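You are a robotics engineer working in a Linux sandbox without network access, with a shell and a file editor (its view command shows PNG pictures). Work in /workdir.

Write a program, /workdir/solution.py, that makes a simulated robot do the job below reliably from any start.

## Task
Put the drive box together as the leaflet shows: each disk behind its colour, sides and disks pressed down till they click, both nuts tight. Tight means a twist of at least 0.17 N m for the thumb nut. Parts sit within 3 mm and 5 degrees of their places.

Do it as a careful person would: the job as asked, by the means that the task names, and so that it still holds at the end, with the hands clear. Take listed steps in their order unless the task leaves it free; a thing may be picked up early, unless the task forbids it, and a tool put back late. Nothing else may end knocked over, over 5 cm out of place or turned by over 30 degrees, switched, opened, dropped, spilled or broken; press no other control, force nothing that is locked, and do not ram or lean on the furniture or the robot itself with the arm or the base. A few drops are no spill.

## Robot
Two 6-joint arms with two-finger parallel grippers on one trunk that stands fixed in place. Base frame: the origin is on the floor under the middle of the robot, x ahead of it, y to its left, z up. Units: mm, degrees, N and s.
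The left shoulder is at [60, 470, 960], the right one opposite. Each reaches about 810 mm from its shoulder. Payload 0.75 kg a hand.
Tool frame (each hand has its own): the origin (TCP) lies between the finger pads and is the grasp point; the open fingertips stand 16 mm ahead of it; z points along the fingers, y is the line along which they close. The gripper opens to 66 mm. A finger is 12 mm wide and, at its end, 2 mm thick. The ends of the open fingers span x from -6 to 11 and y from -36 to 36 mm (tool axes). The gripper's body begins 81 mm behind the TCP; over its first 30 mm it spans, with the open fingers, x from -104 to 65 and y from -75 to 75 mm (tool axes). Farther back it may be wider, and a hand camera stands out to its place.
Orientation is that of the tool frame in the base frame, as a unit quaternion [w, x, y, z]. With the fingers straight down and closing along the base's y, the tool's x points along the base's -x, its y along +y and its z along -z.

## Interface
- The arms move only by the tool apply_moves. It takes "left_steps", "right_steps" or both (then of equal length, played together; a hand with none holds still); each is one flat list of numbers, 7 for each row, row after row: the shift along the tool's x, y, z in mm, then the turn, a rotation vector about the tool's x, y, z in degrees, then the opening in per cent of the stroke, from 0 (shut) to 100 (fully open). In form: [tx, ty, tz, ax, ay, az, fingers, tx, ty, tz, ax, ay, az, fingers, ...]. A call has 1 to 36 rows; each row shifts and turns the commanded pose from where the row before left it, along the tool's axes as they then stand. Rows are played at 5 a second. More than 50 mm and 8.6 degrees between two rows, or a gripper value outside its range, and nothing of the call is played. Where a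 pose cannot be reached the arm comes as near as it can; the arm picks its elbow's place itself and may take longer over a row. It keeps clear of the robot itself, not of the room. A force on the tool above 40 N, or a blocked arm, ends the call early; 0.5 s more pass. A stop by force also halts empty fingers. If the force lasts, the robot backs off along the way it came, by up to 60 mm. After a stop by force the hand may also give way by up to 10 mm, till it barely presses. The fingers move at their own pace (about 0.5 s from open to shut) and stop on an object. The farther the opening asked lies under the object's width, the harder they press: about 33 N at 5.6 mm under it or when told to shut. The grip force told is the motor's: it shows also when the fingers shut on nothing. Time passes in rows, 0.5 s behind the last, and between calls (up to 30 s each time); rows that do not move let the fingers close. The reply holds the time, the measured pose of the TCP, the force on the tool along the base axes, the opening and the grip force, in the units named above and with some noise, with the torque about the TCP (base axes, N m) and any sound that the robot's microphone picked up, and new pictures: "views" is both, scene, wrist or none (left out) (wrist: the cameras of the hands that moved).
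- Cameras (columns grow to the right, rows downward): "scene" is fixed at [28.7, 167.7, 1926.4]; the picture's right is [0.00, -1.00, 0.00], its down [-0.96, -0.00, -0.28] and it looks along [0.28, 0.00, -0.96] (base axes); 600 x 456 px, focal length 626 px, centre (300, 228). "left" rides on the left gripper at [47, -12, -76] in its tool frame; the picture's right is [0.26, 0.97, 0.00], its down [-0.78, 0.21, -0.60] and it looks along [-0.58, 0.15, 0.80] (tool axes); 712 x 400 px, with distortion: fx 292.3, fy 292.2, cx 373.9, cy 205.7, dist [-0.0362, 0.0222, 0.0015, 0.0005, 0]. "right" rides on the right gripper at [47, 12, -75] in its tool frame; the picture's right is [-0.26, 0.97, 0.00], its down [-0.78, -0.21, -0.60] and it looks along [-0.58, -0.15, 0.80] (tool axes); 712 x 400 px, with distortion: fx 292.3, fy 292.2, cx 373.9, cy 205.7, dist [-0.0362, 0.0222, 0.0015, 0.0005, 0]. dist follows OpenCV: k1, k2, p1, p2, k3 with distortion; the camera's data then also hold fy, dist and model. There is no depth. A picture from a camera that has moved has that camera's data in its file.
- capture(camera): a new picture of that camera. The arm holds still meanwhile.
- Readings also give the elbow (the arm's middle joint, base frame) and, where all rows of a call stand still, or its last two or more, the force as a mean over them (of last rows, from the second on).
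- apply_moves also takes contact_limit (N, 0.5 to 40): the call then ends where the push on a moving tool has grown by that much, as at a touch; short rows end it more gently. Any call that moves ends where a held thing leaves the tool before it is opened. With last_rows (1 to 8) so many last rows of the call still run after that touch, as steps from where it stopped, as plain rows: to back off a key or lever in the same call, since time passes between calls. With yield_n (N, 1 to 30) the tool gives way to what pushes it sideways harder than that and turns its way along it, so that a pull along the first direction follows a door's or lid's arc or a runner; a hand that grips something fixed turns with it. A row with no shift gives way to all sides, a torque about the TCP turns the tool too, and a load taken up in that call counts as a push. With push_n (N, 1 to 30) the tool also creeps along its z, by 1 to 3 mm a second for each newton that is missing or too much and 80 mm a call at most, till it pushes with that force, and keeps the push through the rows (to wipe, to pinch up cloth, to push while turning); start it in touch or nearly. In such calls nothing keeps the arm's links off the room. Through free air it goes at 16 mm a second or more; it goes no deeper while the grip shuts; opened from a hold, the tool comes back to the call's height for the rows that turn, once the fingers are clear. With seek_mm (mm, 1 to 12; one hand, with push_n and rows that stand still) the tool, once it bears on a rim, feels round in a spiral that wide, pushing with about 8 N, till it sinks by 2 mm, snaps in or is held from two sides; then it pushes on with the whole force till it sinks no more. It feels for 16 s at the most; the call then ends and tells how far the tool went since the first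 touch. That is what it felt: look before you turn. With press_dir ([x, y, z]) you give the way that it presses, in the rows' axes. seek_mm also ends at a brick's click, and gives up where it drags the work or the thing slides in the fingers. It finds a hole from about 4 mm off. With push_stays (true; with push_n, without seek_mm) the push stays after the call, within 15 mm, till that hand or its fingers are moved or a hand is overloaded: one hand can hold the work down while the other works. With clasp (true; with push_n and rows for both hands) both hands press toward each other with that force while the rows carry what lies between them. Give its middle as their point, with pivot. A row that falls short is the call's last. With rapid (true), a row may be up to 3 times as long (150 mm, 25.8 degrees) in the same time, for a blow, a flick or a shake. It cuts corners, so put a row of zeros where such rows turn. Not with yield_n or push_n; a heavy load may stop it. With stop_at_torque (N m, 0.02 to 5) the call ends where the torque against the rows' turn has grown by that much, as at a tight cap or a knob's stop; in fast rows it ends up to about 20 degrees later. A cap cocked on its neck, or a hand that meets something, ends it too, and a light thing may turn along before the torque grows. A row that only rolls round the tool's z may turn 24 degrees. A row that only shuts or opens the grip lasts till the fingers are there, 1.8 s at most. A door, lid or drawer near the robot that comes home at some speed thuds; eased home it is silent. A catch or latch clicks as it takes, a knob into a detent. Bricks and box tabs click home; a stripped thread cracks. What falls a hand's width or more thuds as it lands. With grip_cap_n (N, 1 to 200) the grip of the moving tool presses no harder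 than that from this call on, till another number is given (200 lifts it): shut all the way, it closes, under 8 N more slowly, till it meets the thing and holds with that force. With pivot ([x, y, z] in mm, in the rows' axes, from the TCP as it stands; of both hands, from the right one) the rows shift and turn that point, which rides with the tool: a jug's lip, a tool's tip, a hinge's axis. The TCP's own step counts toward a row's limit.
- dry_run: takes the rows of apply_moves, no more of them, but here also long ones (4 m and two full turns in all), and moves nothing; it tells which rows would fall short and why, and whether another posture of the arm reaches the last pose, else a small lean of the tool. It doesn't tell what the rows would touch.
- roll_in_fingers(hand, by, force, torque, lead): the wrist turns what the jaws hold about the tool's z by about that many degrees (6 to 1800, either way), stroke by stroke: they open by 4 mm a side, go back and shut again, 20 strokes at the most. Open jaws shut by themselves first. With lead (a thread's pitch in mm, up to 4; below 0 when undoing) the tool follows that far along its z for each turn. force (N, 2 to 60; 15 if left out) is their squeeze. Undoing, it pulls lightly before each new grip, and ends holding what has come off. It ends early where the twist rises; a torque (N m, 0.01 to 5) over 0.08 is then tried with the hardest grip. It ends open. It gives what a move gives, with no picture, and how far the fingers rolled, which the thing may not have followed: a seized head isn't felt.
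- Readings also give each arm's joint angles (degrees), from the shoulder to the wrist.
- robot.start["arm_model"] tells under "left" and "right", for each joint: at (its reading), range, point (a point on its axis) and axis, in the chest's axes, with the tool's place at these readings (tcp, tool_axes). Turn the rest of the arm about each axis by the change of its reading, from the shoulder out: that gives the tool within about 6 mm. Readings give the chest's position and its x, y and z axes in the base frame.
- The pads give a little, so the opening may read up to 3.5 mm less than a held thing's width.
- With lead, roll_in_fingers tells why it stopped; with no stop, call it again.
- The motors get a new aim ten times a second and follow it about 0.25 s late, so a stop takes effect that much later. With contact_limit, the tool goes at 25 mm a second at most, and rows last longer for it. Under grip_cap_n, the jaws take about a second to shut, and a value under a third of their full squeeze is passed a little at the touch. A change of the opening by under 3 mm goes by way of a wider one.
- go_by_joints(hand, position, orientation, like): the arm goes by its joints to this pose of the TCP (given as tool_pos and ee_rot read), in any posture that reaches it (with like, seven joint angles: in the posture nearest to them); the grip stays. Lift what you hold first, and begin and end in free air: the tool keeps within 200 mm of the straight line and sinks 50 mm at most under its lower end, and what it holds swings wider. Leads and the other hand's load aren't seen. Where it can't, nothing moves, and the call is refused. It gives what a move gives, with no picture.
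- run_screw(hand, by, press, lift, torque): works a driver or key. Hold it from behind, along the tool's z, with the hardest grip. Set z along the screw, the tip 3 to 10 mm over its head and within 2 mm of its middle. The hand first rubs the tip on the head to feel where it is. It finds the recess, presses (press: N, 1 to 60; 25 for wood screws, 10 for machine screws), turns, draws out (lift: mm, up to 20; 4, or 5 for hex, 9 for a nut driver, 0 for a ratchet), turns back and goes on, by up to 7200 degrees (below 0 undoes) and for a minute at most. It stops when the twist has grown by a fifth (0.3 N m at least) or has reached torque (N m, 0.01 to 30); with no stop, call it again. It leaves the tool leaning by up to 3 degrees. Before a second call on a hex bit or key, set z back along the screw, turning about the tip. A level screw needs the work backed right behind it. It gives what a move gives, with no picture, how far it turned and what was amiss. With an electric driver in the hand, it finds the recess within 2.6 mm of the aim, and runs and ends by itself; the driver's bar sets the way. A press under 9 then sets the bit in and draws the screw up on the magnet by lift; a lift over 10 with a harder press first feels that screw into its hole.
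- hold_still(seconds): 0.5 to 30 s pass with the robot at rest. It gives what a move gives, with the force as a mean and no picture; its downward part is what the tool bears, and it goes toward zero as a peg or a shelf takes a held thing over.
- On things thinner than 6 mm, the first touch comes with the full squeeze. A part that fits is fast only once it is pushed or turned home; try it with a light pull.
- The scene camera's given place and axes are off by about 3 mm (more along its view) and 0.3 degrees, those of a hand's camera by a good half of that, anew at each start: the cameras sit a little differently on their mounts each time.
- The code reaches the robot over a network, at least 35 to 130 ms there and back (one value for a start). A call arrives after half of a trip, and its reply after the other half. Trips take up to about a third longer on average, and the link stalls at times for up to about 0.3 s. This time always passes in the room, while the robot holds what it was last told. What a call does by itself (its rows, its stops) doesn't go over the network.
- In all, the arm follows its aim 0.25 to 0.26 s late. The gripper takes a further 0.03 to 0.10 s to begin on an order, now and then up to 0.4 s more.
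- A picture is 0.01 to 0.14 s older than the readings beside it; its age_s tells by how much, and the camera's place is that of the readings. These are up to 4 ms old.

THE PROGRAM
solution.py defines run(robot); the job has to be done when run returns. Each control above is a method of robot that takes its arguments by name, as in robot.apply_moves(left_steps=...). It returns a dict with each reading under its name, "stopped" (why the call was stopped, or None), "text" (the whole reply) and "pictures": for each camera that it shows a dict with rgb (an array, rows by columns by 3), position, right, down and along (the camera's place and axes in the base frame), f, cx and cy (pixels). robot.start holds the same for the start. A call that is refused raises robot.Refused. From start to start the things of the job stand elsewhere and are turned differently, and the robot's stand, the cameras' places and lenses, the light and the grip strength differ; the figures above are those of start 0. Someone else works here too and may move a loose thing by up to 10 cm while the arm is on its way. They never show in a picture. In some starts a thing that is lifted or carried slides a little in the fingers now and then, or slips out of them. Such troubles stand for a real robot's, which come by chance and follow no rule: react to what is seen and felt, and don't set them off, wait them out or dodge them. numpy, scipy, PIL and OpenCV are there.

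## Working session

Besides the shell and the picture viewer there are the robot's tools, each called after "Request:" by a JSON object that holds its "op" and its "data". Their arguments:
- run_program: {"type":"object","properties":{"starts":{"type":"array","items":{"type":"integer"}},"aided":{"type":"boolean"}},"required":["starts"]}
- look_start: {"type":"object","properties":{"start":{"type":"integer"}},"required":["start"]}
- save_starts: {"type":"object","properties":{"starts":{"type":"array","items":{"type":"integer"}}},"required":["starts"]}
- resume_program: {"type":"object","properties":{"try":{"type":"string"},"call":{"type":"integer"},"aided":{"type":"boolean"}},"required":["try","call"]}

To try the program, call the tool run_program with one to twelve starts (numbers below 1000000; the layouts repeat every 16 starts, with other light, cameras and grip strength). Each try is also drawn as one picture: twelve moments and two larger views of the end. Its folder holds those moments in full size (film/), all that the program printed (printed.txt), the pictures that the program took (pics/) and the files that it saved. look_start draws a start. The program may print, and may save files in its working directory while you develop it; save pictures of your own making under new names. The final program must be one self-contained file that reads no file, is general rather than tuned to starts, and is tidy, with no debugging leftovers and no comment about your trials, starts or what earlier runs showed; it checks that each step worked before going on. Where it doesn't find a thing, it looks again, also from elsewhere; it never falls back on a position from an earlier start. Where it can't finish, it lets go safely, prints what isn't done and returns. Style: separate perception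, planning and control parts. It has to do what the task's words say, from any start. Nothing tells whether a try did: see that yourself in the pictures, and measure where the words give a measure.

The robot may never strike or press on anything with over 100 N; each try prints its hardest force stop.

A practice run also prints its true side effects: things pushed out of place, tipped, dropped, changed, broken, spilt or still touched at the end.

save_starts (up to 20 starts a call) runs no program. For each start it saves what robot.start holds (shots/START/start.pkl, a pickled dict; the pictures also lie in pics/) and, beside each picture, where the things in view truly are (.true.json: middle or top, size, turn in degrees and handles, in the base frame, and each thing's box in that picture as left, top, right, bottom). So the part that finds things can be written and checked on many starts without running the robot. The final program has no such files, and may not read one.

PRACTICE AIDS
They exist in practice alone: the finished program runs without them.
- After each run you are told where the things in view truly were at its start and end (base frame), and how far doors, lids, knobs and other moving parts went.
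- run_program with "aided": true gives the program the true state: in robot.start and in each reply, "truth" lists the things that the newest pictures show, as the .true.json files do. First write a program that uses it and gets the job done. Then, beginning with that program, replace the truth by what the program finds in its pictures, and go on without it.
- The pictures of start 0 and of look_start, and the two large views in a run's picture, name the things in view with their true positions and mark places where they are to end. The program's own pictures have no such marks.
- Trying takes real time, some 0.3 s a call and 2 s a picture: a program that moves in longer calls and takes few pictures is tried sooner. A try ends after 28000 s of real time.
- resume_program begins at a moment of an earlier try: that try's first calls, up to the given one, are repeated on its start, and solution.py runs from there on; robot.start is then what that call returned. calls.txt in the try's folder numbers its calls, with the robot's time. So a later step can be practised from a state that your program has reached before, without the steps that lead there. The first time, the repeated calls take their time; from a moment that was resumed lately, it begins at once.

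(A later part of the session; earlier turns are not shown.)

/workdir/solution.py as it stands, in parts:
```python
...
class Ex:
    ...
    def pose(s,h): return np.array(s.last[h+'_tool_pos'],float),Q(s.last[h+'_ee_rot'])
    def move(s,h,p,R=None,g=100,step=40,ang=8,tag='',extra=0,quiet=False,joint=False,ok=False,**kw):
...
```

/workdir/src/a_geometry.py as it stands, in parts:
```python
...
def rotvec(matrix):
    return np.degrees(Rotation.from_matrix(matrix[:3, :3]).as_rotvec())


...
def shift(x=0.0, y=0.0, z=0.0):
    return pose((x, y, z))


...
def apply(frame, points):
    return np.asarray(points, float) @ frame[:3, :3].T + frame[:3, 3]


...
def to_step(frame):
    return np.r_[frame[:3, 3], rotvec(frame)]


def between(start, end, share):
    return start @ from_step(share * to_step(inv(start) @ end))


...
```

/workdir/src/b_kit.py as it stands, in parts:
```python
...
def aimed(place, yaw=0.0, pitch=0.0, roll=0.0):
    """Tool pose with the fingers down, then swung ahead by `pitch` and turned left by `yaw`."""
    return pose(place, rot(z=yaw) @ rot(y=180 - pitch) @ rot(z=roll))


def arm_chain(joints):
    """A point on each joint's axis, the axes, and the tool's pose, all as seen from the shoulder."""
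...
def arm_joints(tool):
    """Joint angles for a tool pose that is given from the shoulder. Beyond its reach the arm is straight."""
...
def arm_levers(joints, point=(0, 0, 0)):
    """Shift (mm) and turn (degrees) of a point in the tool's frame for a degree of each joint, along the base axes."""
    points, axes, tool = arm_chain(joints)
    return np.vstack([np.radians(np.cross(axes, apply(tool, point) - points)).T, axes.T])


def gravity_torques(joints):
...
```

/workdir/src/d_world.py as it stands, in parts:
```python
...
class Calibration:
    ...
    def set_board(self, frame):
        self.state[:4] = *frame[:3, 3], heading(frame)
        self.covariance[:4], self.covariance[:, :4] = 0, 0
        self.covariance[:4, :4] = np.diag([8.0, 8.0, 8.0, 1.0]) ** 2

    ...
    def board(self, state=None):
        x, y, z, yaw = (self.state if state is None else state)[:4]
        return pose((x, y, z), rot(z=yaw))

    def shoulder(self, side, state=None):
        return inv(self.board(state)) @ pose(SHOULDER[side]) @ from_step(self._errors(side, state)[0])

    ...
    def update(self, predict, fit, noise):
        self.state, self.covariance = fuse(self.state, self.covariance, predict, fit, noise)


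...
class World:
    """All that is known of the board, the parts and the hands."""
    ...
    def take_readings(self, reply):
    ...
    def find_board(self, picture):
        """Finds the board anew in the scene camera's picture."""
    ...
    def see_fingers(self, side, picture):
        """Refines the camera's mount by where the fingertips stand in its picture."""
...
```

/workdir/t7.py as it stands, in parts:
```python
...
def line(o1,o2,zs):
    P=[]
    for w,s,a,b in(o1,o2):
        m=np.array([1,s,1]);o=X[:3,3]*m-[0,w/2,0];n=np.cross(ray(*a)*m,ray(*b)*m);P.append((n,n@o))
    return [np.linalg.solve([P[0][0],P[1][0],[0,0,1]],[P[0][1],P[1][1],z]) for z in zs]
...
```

```bash
cd /workdir; cat > src/e_plan.py <<'E'


# =====================================================================================================
# Planning
# =====================================================================================================

JOINT_LIMITS = np.array([(-120, 120), (-70, 66), (28, 165), (-168, 168), (20, 121), (-168, 168)])
SIGHT_LINE = {'left': np.array([-0.36, 0.12, 0.925]), 'right': np.array([-0.36, -0.12, 0.925])}


def slack(joints):
    """Degrees by which the joints stay within their limits."""
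    return min((joints - JOINT_LIMITS[:, 0]).min(), (JOINT_LIMITS[:, 1] - joints).min())


def looking(side, target, distance, yaw=0.0, pitch=0.0, roll=0.0):
    """Tool pose from which the hand's camera sees the target between the open fingers."""
    tool = aimed(target, yaw, pitch, roll)
    return tool @ pose(-CAMERA_MOUNT[side][:3, 3] - distance * SIGHT_LINE[side])


def parked(side):
    return arm_joints(aimed((240, 90 if side == 'left' else -90, 60)))
E
cat > src/f_arm.py <<'E'


# =====================================================================================================
# Control, part 1: moving a soft arm exactly
# =====================================================================================================

class Link:
    """Passes calls to the robot, and its readings to the world."""

    def __init__(self, robot, world):
        self.robot, self.world, self.sounds = robot, world, []
        self.reply = robot.start
        world.take_readings(robot.start)

    def call(self, name, **arguments):
        self.reply = getattr(self.robot, name)(**arguments)
        self.world.take_readings(self.reply)
        return self.reply

    def picture(self, camera):
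        return self.call('capture', camera=camera)['pictures'][camera]


class Arm:
    """One arm. Its joints come to rest off their aim, by sag and friction; the aims allow for that."""
    SAG = np.array([0, 0.11, 0.12, 0.24, 0.1, 0])
    FRICTION = np.array([0.03, 0.09, 0.2, 0.07, 0.17, 0.1])
    LOAD_FRICTION = np.array([0, 0.11, 0.08, 0.06, 0.27, 0])
    ROW_MM, ROW_DEGREES, CALL_ROWS = 48.0, 8.4, 36

    def __init__(self, link, side):
        self.link, self.world, self.side = link, link.world, side
        self.sense = np.ones(6, int)
        self.learnt = np.zeros((2, 6))
        self.opening = STROKE
        self.aim = None

    @property
    def joints(self):
        return self.world.joints[self.side]

    @property
    def tool(self):
        return self.world.tool(self.side)

    @property
    def width(self):
        return self.world.width[self.side]

    def joints_at(self, tool):
        return self.world.calibration.joints(self.side, tool)

    def lag(self, joints, sense):
        torques = gravity_torques(joints)
        friction = self.FRICTION + self.LOAD_FRICTION * np.abs(torques)
        return self.SAG * torques - sense * friction + self.learnt[(sense + 1) // 2, np.arange(6)]

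    def learn(self, moved, share=0.8):
        surprise = self.joints - self.aim - self.lag(self.joints, self.sense)
        self.learnt[(self.sense + 1) // 2, np.arange(6)] += share * surprise * moved
        self.learnt = self.learnt.clip(-1, 1)

    def set_aim(self):
        """Gives the arm an aim that is known exactly, since rows only tell it by how much to move."""
        self.aim = self.joints - self.SAG * gravity_torques(self.joints)
        tool = pose(SHOULDER[self.side]) @ arm_chain(self.aim)[2]
        self.link.call('go_by_joints', hand=self.side, position=tool[:3, 3].tolist(),
                       orientation=np.roll(Rotation.from_matrix(tool[:3, :3]).as_quat(), 1).tolist(),
                       like=np.insert(self.aim * JOINT_SIGNS[self.side], 2, 0).tolist())

    def _steps(self, start, end):
        step = to_step(inv(arm_chain(start)[2]) @ arm_chain(end)[2])
        if np.linalg.norm(step[:3]) < self.ROW_MM and np.linalg.norm(step[3:]) < self.ROW_DEGREES:
            return [step]
        return self._steps(start, (start + end) / 2) + self._steps((start + end) / 2, end)

    def play(self, aims, rest=0, **options):
        """Sends joint aims as rows. Tells whether they all were played."""
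        steps = [step for start, end in zip([self.aim, *aims], aims) for step in self._steps(start, end)]
        rows = [[*step, 100 * self.opening / STROKE] for step in steps + [np.zeros(6)] * rest]
        for first in range(0, len(rows), self.CALL_ROWS):
            options[self.side + '_steps'] = np.ravel(rows[first:first + self.CALL_ROWS]).tolist()
            reply = self.link.call('apply_moves', **options)
            if reply['stopped'] or 'out of reach' in reply['text']:
                self.aim = self.joints
                return False
        if len(aims):
            self.aim = aims[-1]
        return True

    def follow(self, path, rest=0, **options):
        """Takes the joints through the readings in `path`, one a row."""
        aims, turning_point, start = [], self.joints, self.joints
        for joints in path:
            progress = (joints - turning_point) * self.sense
            self.sense = np.where(progress < -0.05, -self.sense, self.sense)
            turning_point = np.where((progress > 0) | (progress < -0.05), joints, turning_point)
            aims.append(joints - self.lag(joints, self.sense))
        return self.play(aims, rest, **options)

    def swing(self, goal, rest=0, **options):
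        """Goes to these joint readings, evenly in all joints."""
        mm, degrees = gap(arm_chain(self.joints)[2], arm_chain(goal)[2])
        rows = int(max(mm / 28, degrees / 5.5, np.abs(goal - self.joints).max() / 7)) + 2
        return self.follow(self.joints + np.outer(eased(rows), goal - self.joints), rest, **options)

    def glide(self, goal, speed=60.0, rest=0, **options):
        """Takes the tool to a pose along a straight line."""
        start = self.tool
        mm, degrees = gap(start, goal)
        rows = int(5 * max(mm, 3 * degrees) / speed) + 1
        return self.follow([self.joints_at(between(start, goal, share)) for share in eased(rows)], rest, **options)

    def miss(self, goal, point):
        """Shift and turn, along the board's axes, that take a point of the tool to where it is at the goal."""
        tool = self.tool
        return np.r_[apply(goal, point) - apply(tool, point), rotvec(goal @ inv(tool))]

    def settle(self, goal, tolerance, point=(0, 0, 12), tries=8):
        """Nudges the joints till the point is within the tolerance (three in mm, three in degrees) of its goal."""
        for _ in range(tries):
            miss = self.miss(goal, point) / tolerance
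            if np.abs(miss).max() < 1:
                return True
            axes = self.world.calibration.shoulder(self.side)[:3, :3]
            levers = np.kron(np.eye(2), axes) @ arm_levers(self.joints, point) / np.array(tolerance)[:, None]
            for used in ([0, 4], [0, 3, 4, 5], [0, 1, 3, 4, 5], [0, 1, 2, 3, 4, 5]):
                nudge = np.zeros(6)
                nudge[used] = np.linalg.lstsq(levers[:, used], miss, rcond=None)[0]
                if np.abs(miss - levers @ nudge).max() < 0.7:
                    break
            moved = np.abs(levers * nudge).max(0) > 0.25
            self.sense = np.where(moved, np.sign(nudge), self.sense).astype(int)
            self.play([np.where(moved, self.joints + nudge - self.lag(self.joints, self.sense), self.aim)], rest=3)
            self.learn(moved)
        return np.abs(self.miss(goal, point) / tolerance).max() < 1


def eased(rows):
    """Shares of a way, one a row, that begin and end gently."""
    speeds = np.minimum(np.minimum(np.arange(1, rows + 1), np.arange(rows, 0, -1)), 3.0)
    return np.cumsum(speeds) / speeds.sum()
E
cat > dev/rec.py <<'E'


import pickle,time,os,traceback
np.set_printoptions(precision=2,suppress=True,linewidth=200)
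LOG=[];ARMS={}
_call=Link.call
def _rec(self,name,**a):
    r=_call(self,name,**a);d=dict(r);d['call']=name;d['args']={k:v for k,v in a.items() if 'steps' not in k};LOG.append(d);return r
Link.call=_rec
_play=Arm.play
def _p(self,aims,rest=0,**o):
    r=_play(self,aims,rest,**o);LOG[-1].update(side=self.side,aim=self.aim.copy(),q=self.joints.copy(),sense=self.sense.copy(),tool=self.tool,tag=TAG[0]);return r
Arm.play=_p
TAG=['']
E
cat > dev/e4.py <<'E'

def run(robot):
    print('files',os.path.exists('/workdir/src'),os.getcwd(),time.time())
    W=World();link=Link(robot,W);A={s:Arm(link,s) for s in SIDES};LOG.append(dict(robot.start))
    try:
        print(robot.dry_run(left_steps=[0,0,0,0,0,0,100])['text'])
        for s,a in A.items():
            a.set_aim();print(s,link.reply['time_s'],a.joints-a.aim,a.SAG*gravity_torques(a.joints));a.swing(parked(s),3);print(a.joints-a.aim,a.lag(a.joints,a.sense))
        print(W.find_board(link.picture('scene')).score)
        for s,looks in(('right',[((0,-200,40),300,0,10),((0,-150,30),250,60,10),((0,-60,30),280,80,35),((-20,-220,40),220,20,30)]),('left',[((0,60,20),320,0,0),((0,40,20),260,-70,15),((0,130,30),260,-20,30),((0,-100,30),280,-45,30),((0,0,20),230,10,10)])):
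            a=A[s]
            for l in looks:
                q=a.joints_at(looking(s,*l))
                if slack(q)<0: print('skip',l,q);continue
                a.swing(q,3);a.learn(1,.5);T0=a.tool;p=link.picture(s);ok=W.see_fingers(s,p);S=W.see(s,p);print(s,ok,round(S.score,2),to_step(inv(T0)@a.tool))
            if s=='right': a.swing(parked(s))
        a=A['left'];TAG[0]='servo'
        for T in(aimed((0,20,150),0,20),aimed((0,-10,120),0,20),aimed((0,30,70),0,20)):
            a.glide(T,40,3);a.learn(1,.5);n=len(LOG);m=a.miss(T,(0,0,100));ok=a.settle(T,[.3,.3,1.5,.7,.7,.3],(0,0,100));print('servo',m,ok,len(LOG)-n,a.miss(T,(0,0,100)))
        W.see('left',link.picture('left'))
        a.opening=0;T=aimed((0,10,20),0,20)@shift(-8.3,0,-16);a.glide(T,40,3);a.settle(T,[.5,.5,1.5,1,1,1]);TAG[0]='press'
        for d in(3,6,9,12,15,18,22,26,30,22,15,9,3):
            a.follow([a.joints_at(shift(z=-d)@T)],4) if d<=6 else a.play([(q:=a.joints_at(shift(z=-d)@T))-a.lag(q,a.sense)],4)
            print(d,apply(a.tool,(8.3,0,16)),link.reply['left_mean force'],a.joints-a.aim,link.reply['stopped'])
        TAG[0]='hand';a.glide(shift(z=220)@T);a.opening=10
        B=inv(W.calibration.board());r=A['right']
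        r.swing(r.joints_at(B@looking('right',(330,120,1130),300,90,60)),2)
        for yaw,g in((0,10),(-90,66),(-90,10),(-170,10)):
            a.opening=g;a.swing(a.joints_at(B@aimed((330,120,1030),yaw,0)),3);link.picture('right')
        pickle.dump(W.calibration.state,open('cal.pkl','wb'))
    except Exception: traceback.print_exc()
    finally: pickle.dump(LOG,open('log.pkl','wb'));print(time.time())
E
cat src/[a-f]_*.py dev/rec.py dev/e4.py > solution.py; python3 -c "
exec(open('solution.py').read())
W=World();W.calibration.set_board(shift(470,125,752))
for s,looks in(('right',[((0,-200,40),300,0,10),((0,-150,30),250,60,10),((0,-60,30),280,80,35),((-20,-220,40),220,20,30)]),('left',[((0,60,20),320,0,0),((0,40,20),260,-70,15),((0,130,30),260,-20,30),((0,-100,30),280,-45,30),((0,0,20),230,10,10)])):
  print(parked(s))
  for l in looks: T=looking(s,*l);print(T[:3,3],W.calibration.joints(s,T))
B=inv(W.calibration.board());T=looking('right',(330,120,1130),300,90,60);print(T[:3,3],W.calibration.joints('right',B@T))
for y in(0,-90,-170): print(W.calibration.joints('left',B@aimed((330,120,1030),y,0)))
"
```

```text
[-20.56 -18.84 117.17   0.    81.67 -20.56]
[ -94.59 -176.2   227.47] [56.17 30.71 61.47 -8.37 82.3  56.89]
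[ -49.83 -200.71  175.05] [ 46.74  31.28  70.61   2.46  68.4  -13.97]
[ -46.85 -202.48  148.91] [ 39.18  24.65  93.89  36.2   39.41 -64.78]
[-110.43 -237.8   134.13] [ 57.51  15.67 109.7  -32.57  34.43  61.4 ]
[ 20.56 -18.84 117.17  -0.    81.67  20.56]
[-67.8   33.8  239.55] [-42.28  21.15  74.03   0.    84.82 -42.28]
[-47.64 115.33 166.5 ] [-27.72  11.7  104.05 -12.48  53.7   48.76]
[-121.17  153.88  148.97] [-38.83  -7.62 137.24  23.84  23.53 -38.51]
[-112.37  -17.89  161.39] [-52.16  10.78 110.83   7.44  28.79 -12.74]
[-54.97 -25.33 148.08] [-49.55  31.55  75.47   9.28  68.14 -62.65]
[ 306.2   -84.41 1178.04] [ 40.82  -6.43  93.92  51.34  57.07 -64.27]
[-52.35  16.45  73.78   0.    89.78 -52.35]
[-52.35  16.45  73.78  -0.    89.78  37.65]
[-52.35  16.45  73.78  -0.    89.78 117.65]
```

Request:
{"op": "run_program", "data": {"starts": [2,16,5]}}

```text
start 2: the program ran to its end; ended at 151 s after 84 calls; force stops 0; side effects: none; picture: runs/007_start2/film.png
truly, at the start (base frame, mm): backplane board middle [350.0, 125.0, 764.0], turned -90.0 degrees; fan cassette middle [430.0, -161.0, 802.0], turned -90.0 degrees; dust filter middle [430.0, -101.0, 802.0], turned -90.0 degrees; controller card middle [430.0, -47.0, 802.0], turned -90.0 degrees; drive box lid middle [524.0, 484.0, 761.0], turned -105.0 degrees; front side panel middle [465.0, 327.0, 807.0], turned 0.0 degrees; rear side panel middle [465.0, 278.0, 807.0], turned 0.0 degrees; red disk drive middle [550.0, -119.0, 805.0], turned -90.0 degrees; yellow disk drive middle [550.0, -35.0, 805.0], turned -90.0 degrees; green disk drive middle [550.0, -161.0, 805.0], turned -90.0 degrees; blue disk drive middle [550.0, -77.0, 805.0], turned -90.0 degrees; thumb nut middle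 [332.0, -61.0, 760.0], turned -56.0 degrees; thumb nut middle [333.0, -134.0, 760.0], turned 150.0 degrees; drive box base middle [470.0, 125.0, 821.0], turned -90.0 degrees; blue job board middle [455.0, 125.0, 762.0], turned -90.0 degrees
truly, at the end (base frame, mm): fan cassette middle [430.0, -161.0, 802.0], turned -90.0 degrees; dust filter middle [430.0, -101.0, 802.0], turned -90.0 degrees; controller card middle [430.0, -48.0, 802.0], turned -90.0 degrees; drive box lid middle [524.0, 484.0, 761.0], turned -105.0 degrees; front side panel middle [465.0, 327.0, 807.0], turned 0.0 degrees; rear side panel middle [465.0, 277.0, 807.0], turned 0.0 degrees; red disk drive middle [550.0, -119.0, 805.0], turned -90.0 degrees; yellow disk drive middle [550.0, -35.0, 805.0], turned -90.0 degrees; green disk drive middle [550.0, -161.0, 805.0], turned -90.0 degrees; blue disk drive middle [550.0, -77.0, 805.0], turned -90.0 degrees; thumb nut middle [332.0, -61.0, 760.0], turned -56.0 degrees; thumb nut middle [334.0, -134.0, 760.0], turned 150.0 degrees; drive box base middle [470.0, 125.0, 821.0], turned -90.0 degrees; blue job board middle [455.0, 125.0, 762.0], turned -90.0 degrees
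files True /workdir/runs/007_start2 1797976417.2597246
every row is in reach
left 0.9 [ 0.01  0.57  0.45 -0.01  0.    0.01] [ 0.    0.59  0.44 -0.01  0.01  0.  ]
[-0.3   0.95  0.03  0.13  0.07 -0.12] [-0.03  0.72 -0.05 -0.06  0.2  -0.1 ]
right 5.6 [ 0.    0.78  0.43 -0.01  0.    0.  ] [ 0.    0.78  0.43 -0.01  0.    0.  ]
[-0.31  0.95 -0.04  0.04  0.26 -0.12] [-0.03  0.72 -0.05 -0.08  0.2  -0.1 ]
0.6905947696775099
right True 0.74 [ 2.48 -5.01 -2.64  0.71 -0.83  0.13]
right True 0.78 [ 0.25  0.28  0.55 -0.01  0.09  0.01]
right True 0.81 [0.04 0.06 0.06 0.   0.01 0.  ]
right True 0.76 [ 0.09 -0.44 -0.07 -0.23  0.04  0.01]
left True 0.77 [ 1.07 -1.93 -0.01  0.69 -0.31 -0.11]
left True 0.76 [ 0.08 -0.18 -0.06  0.19  0.1  -0.04]
left True 0.73 [ 0.27  0.31  0.43  0.22 -0.04  0.  ]
left True 0.8 [-0.43 -0.   -0.1   0.03 -0.02 -0.01]
left True 0.75 [ 0.05 -0.04 -0.24  0.01  0.02 -0.02]
servo [ 1.36 -1.42 -0.28 -0.13 -0.12  0.04] False 8 [-1.34  0.43 -0.37  0.11  0.51  0.13]
servo [ 0.05 -0.62  1.73 -0.17  0.09  0.36] False 8 [ 0.41  0.56 -0.12  0.13 -0.01  0.02]
servo [ 2.35 -2.94  2.69 -0.29 -0.37 -0.4 ] True 8 [-0.03  0.08  0.07  0.16  0.29 -0.06]
3 [-0.9  10.29 15.79] [-0.11, -0.24, 2.75] [ 0.21  0.39 -0.15 -0.54  0.66  0.19] None
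6 [-0.65 10.01 14.68] [-1.23, 0.28, 7.01] [ 0.15  0.16 -0.09 -0.35  0.69  0.23] None
9 [-0.07  9.57 14.57] [-2.28, 1.36, 10.41] [ 0.13 -0.19  0.01 -0.21  0.68  0.23] None
12 [ 0.56  8.83 14.38] [-3.76, 2.62, 14.56] [ 0.13 -0.47 -0.08 -0.32  0.82  0.41] None
15 [ 1.08  8.56 14.36] [-4.25, 2.89, 18.03] [ 0.   -0.84  0.07  0.21  0.84  0.21] None
18 [ 1.41  8.46 14.45] [-6.15, 4.46, 20.04] [-0.   -1.2   0.09  0.17  1.08  0.36] None
22 [ 2.28  7.93 14.35] [-10.76, 8.48, 25.48] [-0.01 -1.62  0.08  0.22  1.27  0.44] None
26 [ 3.16  7.18 14.35] [-12.33, 9.91, 28.2] [-0.02 -2.1   0.16  0.25  1.28  0.68] None
30 [ 4.25  6.21 14.14] [-15.02, 12.03, 31.7] [-0.04 -2.51  0.17  0.34  1.31  0.64] None
22 [ 4.21  6.2  14.25] [-11.15, 9.01, 26.24] [ 0.01 -1.52  0.04  0.54  0.56  0.24] None
15 [ 3.97  6.18 14.36] [-4.49, 4.39, 16.5] [ 0.06 -0.71  0.01  0.61 -0.16  0.07] None
9 [ 3.71  6.35 14.47] [2.19, -1.67, 7.14] [ 0.14 -0.02 -0.04  0.51 -0.69 -0.15] None
3 [-0.87 10.66 15.08] [6.4, -6.17, -4.89] [ 0.    1.97  0.64  0.4  -0.31 -0.42] None
1797976546.6226273

start 16: the program ran to its end; ended at 89 s after 46 calls; force stops 1, the hardest at 40 N; side effects: none; picture: runs/007_start16/film.png
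truly, at the start (base frame, mm): backplane board middle [300.0, 225.0, 764.0], turned -90.0 degrees; fan cassette middle [380.0, -61.0, 802.0], turned -90.0 degrees; dust filter middle [380.0, -1.0, 802.0], turned -90.0 degrees; controller card middle [380.0, 53.0, 802.0], turned -90.0 degrees; drive box lid middle [415.0, 505.0, 762.0], turned 0.0 degrees; front side panel middle [415.0, 427.0, 807.0], turned 0.0 degrees; rear side panel middle [415.0, 378.0, 807.0], turned 0.0 degrees; red disk drive middle [500.0, -19.0, 805.0], turned -90.0 degrees; yellow disk drive middle [500.0, 65.0, 805.0], turned -90.0 degrees; green disk drive middle [500.0, -61.0, 805.0], turned -90.0 degrees; blue disk drive middle [500.0, 23.0, 805.0], turned -90.0 degrees; thumb nut middle [310.0, 68.0, 760.0], turned -86.0 degrees; thumb nut middle [290.0, -20.0, 760.0], turned -90.0 degrees; drive box base middle [420.0, 225.0, 821.0], turned -90.0 degrees; blue job board middle [405.0, 225.0, 762.0], turned -90.0 degrees
truly, at the end (base frame, mm): backplane board middle [300.0, 225.0, 764.0], turned -90.0 degrees; fan cassette middle [380.0, -61.0, 802.0], turned -90.0 degrees; dust filter middle [380.0, -1.0, 802.0], turned -90.0 degrees; controller card middle [380.0, 53.0, 802.0], turned -90.0 degrees; drive box lid middle [415.0, 505.0, 762.0], turned 0.0 degrees; front side panel middle [415.0, 427.0, 807.0], turned 0.0 degrees; rear side panel middle [415.0, 377.0, 807.0], turned 0.0 degrees; red disk drive middle [500.0, -19.0, 805.0], turned -90.0 degrees; yellow disk drive middle [500.0, 65.0, 805.0], turned -90.0 degrees; green disk drive middle [500.0, -61.0, 805.0], turned -90.0 degrees; blue disk drive middle [500.0, 23.0, 805.0], turned -90.0 degrees; thumb nut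 middle [310.0, 68.0, 760.0], turned -86.0 degrees; thumb nut middle [290.0, -20.0, 760.0], turned -90.0 degrees; drive box base middle [420.0, 225.0, 821.0], turned -90.0 degrees; blue job board middle [405.0, 225.0, 762.0], turned -90.0 degrees; drive box leaflet middle [706.0, 116.0, 873.0], turned -85.0 degrees
files True /workdir/runs/007_start16 1797976416.6680102
every row is in reach
left 1.0 [-0.01  0.48  0.49  0.02 -0.05 -0.01] [ 0.    0.52  0.44 -0.01  0.01  0.  ]
[ 0.05  1.07 -0.05  0.    0.3   0.14] [-0.03  0.72 -0.05  0.08  0.2  -0.1 ]
right 5.7 [ 0.    0.56  0.42 -0.01  0.01  0.  ] [ 0.    0.56  0.42 -0.01  0.01  0.  ]
[-0.21  1.09 -0.01 -0.03 -0.2  -0.13] [-0.03  0.72 -0.05 -0.08 -0.18 -0.1 ]
0.8380938827537279
skip ((0, -200, 40), 300, 0, 10) [ 66.76  55.86  15.05  -9.5  104.9   63.89]
right True 0.72 [ 2.84  7.84 -1.18  0.02 -0.28  0.68]
right True 0.76 [ 0.35 -0.84 -0.79  0.08  0.01  0.17]
right True 0.75 [-0.29  0.43 -0.17 -0.02  0.05 -0.03]
left True 0.84 [ 4.41  2.07  1.47  0.58 -0.13 -2.71]
left True 0.83 [-0.04 -0.06 -0.31  0.17  0.11 -0.08]
left True 0.82 [ 0.05 -0.3   0.51 -0.08 -0.    0.  ]
left True 0.85 [-0.64 -0.79 -0.02  0.09 -0.06 -0.05]
left True 0.86 [-0.05 -0.08 -0.04  0.    0.03  0.  ]
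servo [ 0.74 -0.53  0.18  0.04 -0.15  0.05] True 4 [ 0.22  0.19 -0.3   0.16 -0.01  0.07]
servo [-1.49  1.82  0.32  0.4   0.36 -0.09] True 4 [ 0.14  0.15  0.9  -0.25 -0.08 -0.11]
servo [-0.16  0.04  0.28 -0.2  -0.03  0.04] True 0 [-0.16  0.04  0.28 -0.2  -0.03  0.04]
3 [-0.14  9.93 16.48] [0.96, -1.23, 3.18] [-0.1   0.23 -0.04 -0.36  0.23  0.43] None
6 [ 1.03  8.8  14.58] [-3.59, 3.21, 2.94] [ 0.34  0.17  0.76 -0.24  0.11  0.53] None
9 [ 1.98  7.55 14.07] [-5.93, 5.17, 7.81] [ 0.25 -0.07  0.55 -0.32  0.37  0.38] None
12 [ 2.52  7.25 14.06] [-6.56, 4.95, 12.23] [ 0.19 -0.46  0.47 -0.41  0.76  0.48] None
15 [ 3.52  6.84 14.05] [-10.18, 7.1, 19.52] [ 0.17 -0.86  0.49 -0.2   0.86  0.42] None
18 [ 4.99  5.82 13.94] [-11.3, 8.01, 23.38] [ 0.15 -1.15  0.29 -0.31  1.07  0.74] None
22 [ 6.62  4.74 13.83] [-12.92, 9.13, 27.83] [ 0.17 -1.67  0.29 -0.28  1.02  0.85] None
26 [ 8.24  3.87 13.72] [-15.26, 10.38, 33.41] [ 0.18 -2.17  0.27 -0.22  1.09  0.87] None
Traceback (most recent call last):
  File "solution.py", line 1008, in run
    print(d,apply(a.tool,(8.3,0,16)),link.reply['left_mean force'],a.joints-a.aim,link.reply['stopped'])
                                     ~~~~~~~~~~^^^^^^^^^^^^^^^^^^^
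KeyError: 'left_mean force'
1797976496.9932177

start 5: the program ran to its end; ended at 149 s after 82 calls; force stops 0; side effects: none; picture: runs/007_start5/film.png
truly, at the start (base frame, mm): backplane board middle [400.0, 125.0, 764.0], turned -90.0 degrees; fan cassette middle [480.0, -161.0, 802.0], turned -90.0 degrees; dust filter middle [480.0, -101.0, 802.0], turned -90.0 degrees; controller card middle [480.0, -47.0, 802.0], turned -90.0 degrees; drive box lid middle [536.0, 484.0, 761.0], turned 57.0 degrees; front side panel middle [515.0, 327.0, 807.0], turned 0.0 degrees; rear side panel middle [515.0, 278.0, 807.0], turned 0.0 degrees; red disk drive middle [600.0, -119.0, 805.0], turned -90.0 degrees; yellow disk drive middle [600.0, -35.0, 805.0], turned -90.0 degrees; green disk drive middle [600.0, -161.0, 805.0], turned -90.0 degrees; blue disk drive middle [600.0, -77.0, 805.0], turned -90.0 degrees; thumb nut middle [390.0, -50.0, 760.0], turned -90.0 degrees; thumb nut middle [406.0, -117.0, 760.0], turned -175.0 degrees; drive box base middle [520.0, 125.0, 821.0], turned -90.0 degrees; blue job board middle [505.0, 125.0, 762.0], turned -90.0 degrees; drive box leaflet middle [821.0, 108.0, 873.0], turned -86.0 degrees
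truly, at the end (base frame, mm): backplane board middle [400.0, 125.0, 764.0], turned -90.0 degrees; fan cassette middle [480.0, -161.0, 802.0], turned -90.0 degrees; dust filter middle [480.0, -101.0, 802.0], turned -90.0 degrees; controller card middle [480.0, -47.0, 802.0], turned -90.0 degrees; drive box lid middle [536.0, 484.0, 761.0], turned 57.0 degrees; front side panel middle [515.0, 327.0, 807.0], turned 0.0 degrees; rear side panel middle [515.0, 278.0, 807.0], turned 0.0 degrees; red disk drive middle [600.0, -119.0, 805.0], turned -90.0 degrees; yellow disk drive middle [600.0, -35.0, 805.0], turned -90.0 degrees; green disk drive middle [600.0, -161.0, 805.0], turned -90.0 degrees; blue disk drive middle [600.0, -77.0, 805.0], turned -90.0 degrees; thumb nut middle [390.0, -50.0, 760.0], turned -90.0 degrees; thumb nut middle [406.0, -117.0, 760.0], turned -175.0 degrees; drive box base middle [520.0, 125.0, 821.0], turned -90.0 degrees; blue job board middle [505.0, 125.0, 762.0], turned -90.0 degrees
files True /workdir/runs/007_start5 1797976415.9802516
every row is in reach
left 0.9 [ 0.    0.64  0.53 -0.01 -0.07  0.  ] [ 0.    0.7   0.44 -0.01  0.01  0.  ]
[ 0.22  0.59  0.59  0.1  -0.01  0.14] [-0.03  0.71 -0.05 -0.06  0.2  -0.1 ]
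right 5.7 [ 0.    0.55  0.44 -0.01  0.01  0.  ] [ 0.    0.55  0.44 -0.01  0.01  0.  ]
[0.04 0.79 0.23 0.14 0.21 0.06] [-0.03  0.71 -0.05 -0.08  0.2  -0.1 ]
0.803308143866921
right True 0.79 [ 7.95  0.98 -3.04 -2.18 -2.47  4.02]
right True 0.81 [ 0.83 -0.59 -0.05  0.12  0.13  0.16]
right True 0.79 [-0.33 -0.69 -0.2  -0.1   0.04 -0.04]
right True 0.77 [-0.09  0.16 -0.07 -0.13  0.    0.  ]
left True 0.84 [-8.67 -1.43  2.12 -0.75 -1.35  2.34]
left True 0.81 [ 0.66 -0.64 -0.38 -0.07  0.14 -0.02]
left True 0.75 [ 0.48  0.39  1.08 -0.14 -0.05 -0.05]
left True 0.86 [-0.39 -0.1   0.02 -0.04 -0.04  0.05]
left True 0.79 [ 0.05 -0.13  0.   -0.04 -0.01  0.  ]
servo [-0.76 -0.83  1.3  -0.18 -0.02  0.6 ] False 8 [ 0.92 -0.17 -0.24  0.05  0.18  0.06]
servo [-0.27 -0.85  0.65 -0.13  0.07  0.19] False 8 [-0.23 -0.45  0.43  0.01 -0.21 -0.5 ]
servo [ 0.63 -0.57 -0.3  -0.01 -0.26 -0.6 ] True 8 [ 0.15  0.28 -1.04  0.31  0.13 -0.14]
3 [-1.14 11.15 14.31] [-0.08, -0.15, 3.39] [-0.06  0.4   0.04 -0.43  0.04  0.38] None
6 [ 0.62 10.11 14.41] [-8.2, 6.54, 3.53] [-0.07  0.34  0.69 -0.38  0.42  0.47] None
9 [ 1.46  9.57 14.41] [-8.61, 6.69, 6.68] [-0.06  0.1   0.56 -0.42  0.61  0.6 ] None
12 [ 2.4   8.93 14.41] [-9.09, 6.25, 9.85] [-0.06 -0.15  0.44 -0.44  0.73  0.79] None
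15 [ 3.25  8.07 14.01] [-10.79, 7.86, 13.28] [-0.09 -0.35  0.32 -0.4   0.81  0.84] None
18 [ 4.62  7.07 14.02] [-11.98, 8.68, 17.44] [-0.09 -0.6   0.24 -0.3   0.73  0.88] None
22 [ 5.68  6.5  13.82] [-11.31, 8.33, 19.95] [-0.09 -0.98  0.22 -0.28  0.82  0.98] None
26 [ 6.93  5.83 14.02] [-13.62, 9.64, 22.33] [-0.06 -1.38  0.16 -0.3   0.92  1.2 ] None
30 [ 9.02  4.13 14.02] [-16.09, 11.48, 25.96] [-0.1  -1.54 -0.3  -0.22  1.19  1.17] None
22 [ 9.01  4.13 14.12] [-6.29, 3.93, 16.81] [-0.09 -0.64 -0.36  0.01  0.39  0.79] None
15 [ 8.79  4.24 14.32] [0.87, -0.4, 7.74] [-0.07  0.13 -0.42  0.12 -0.18  0.47] None
9 [ 6.87  5.49 14.32] [1.13, -0.89, 4.1] [-0.07  0.73 -0.45 -0.03 -0.09  0.3 ] None
3 [ 0.85  9.91 15.21] [8.67, -7.08, -4.3] [-0.07  2.42 -0.34 -0.08  0.04 -0.27] None
1797976540.3066828
```

```bash
ls /workdir/runs
```

```text
002_start7
003_start0
004_start11
005_start1
006_start1
007_start16
007_start2
007_start5
```

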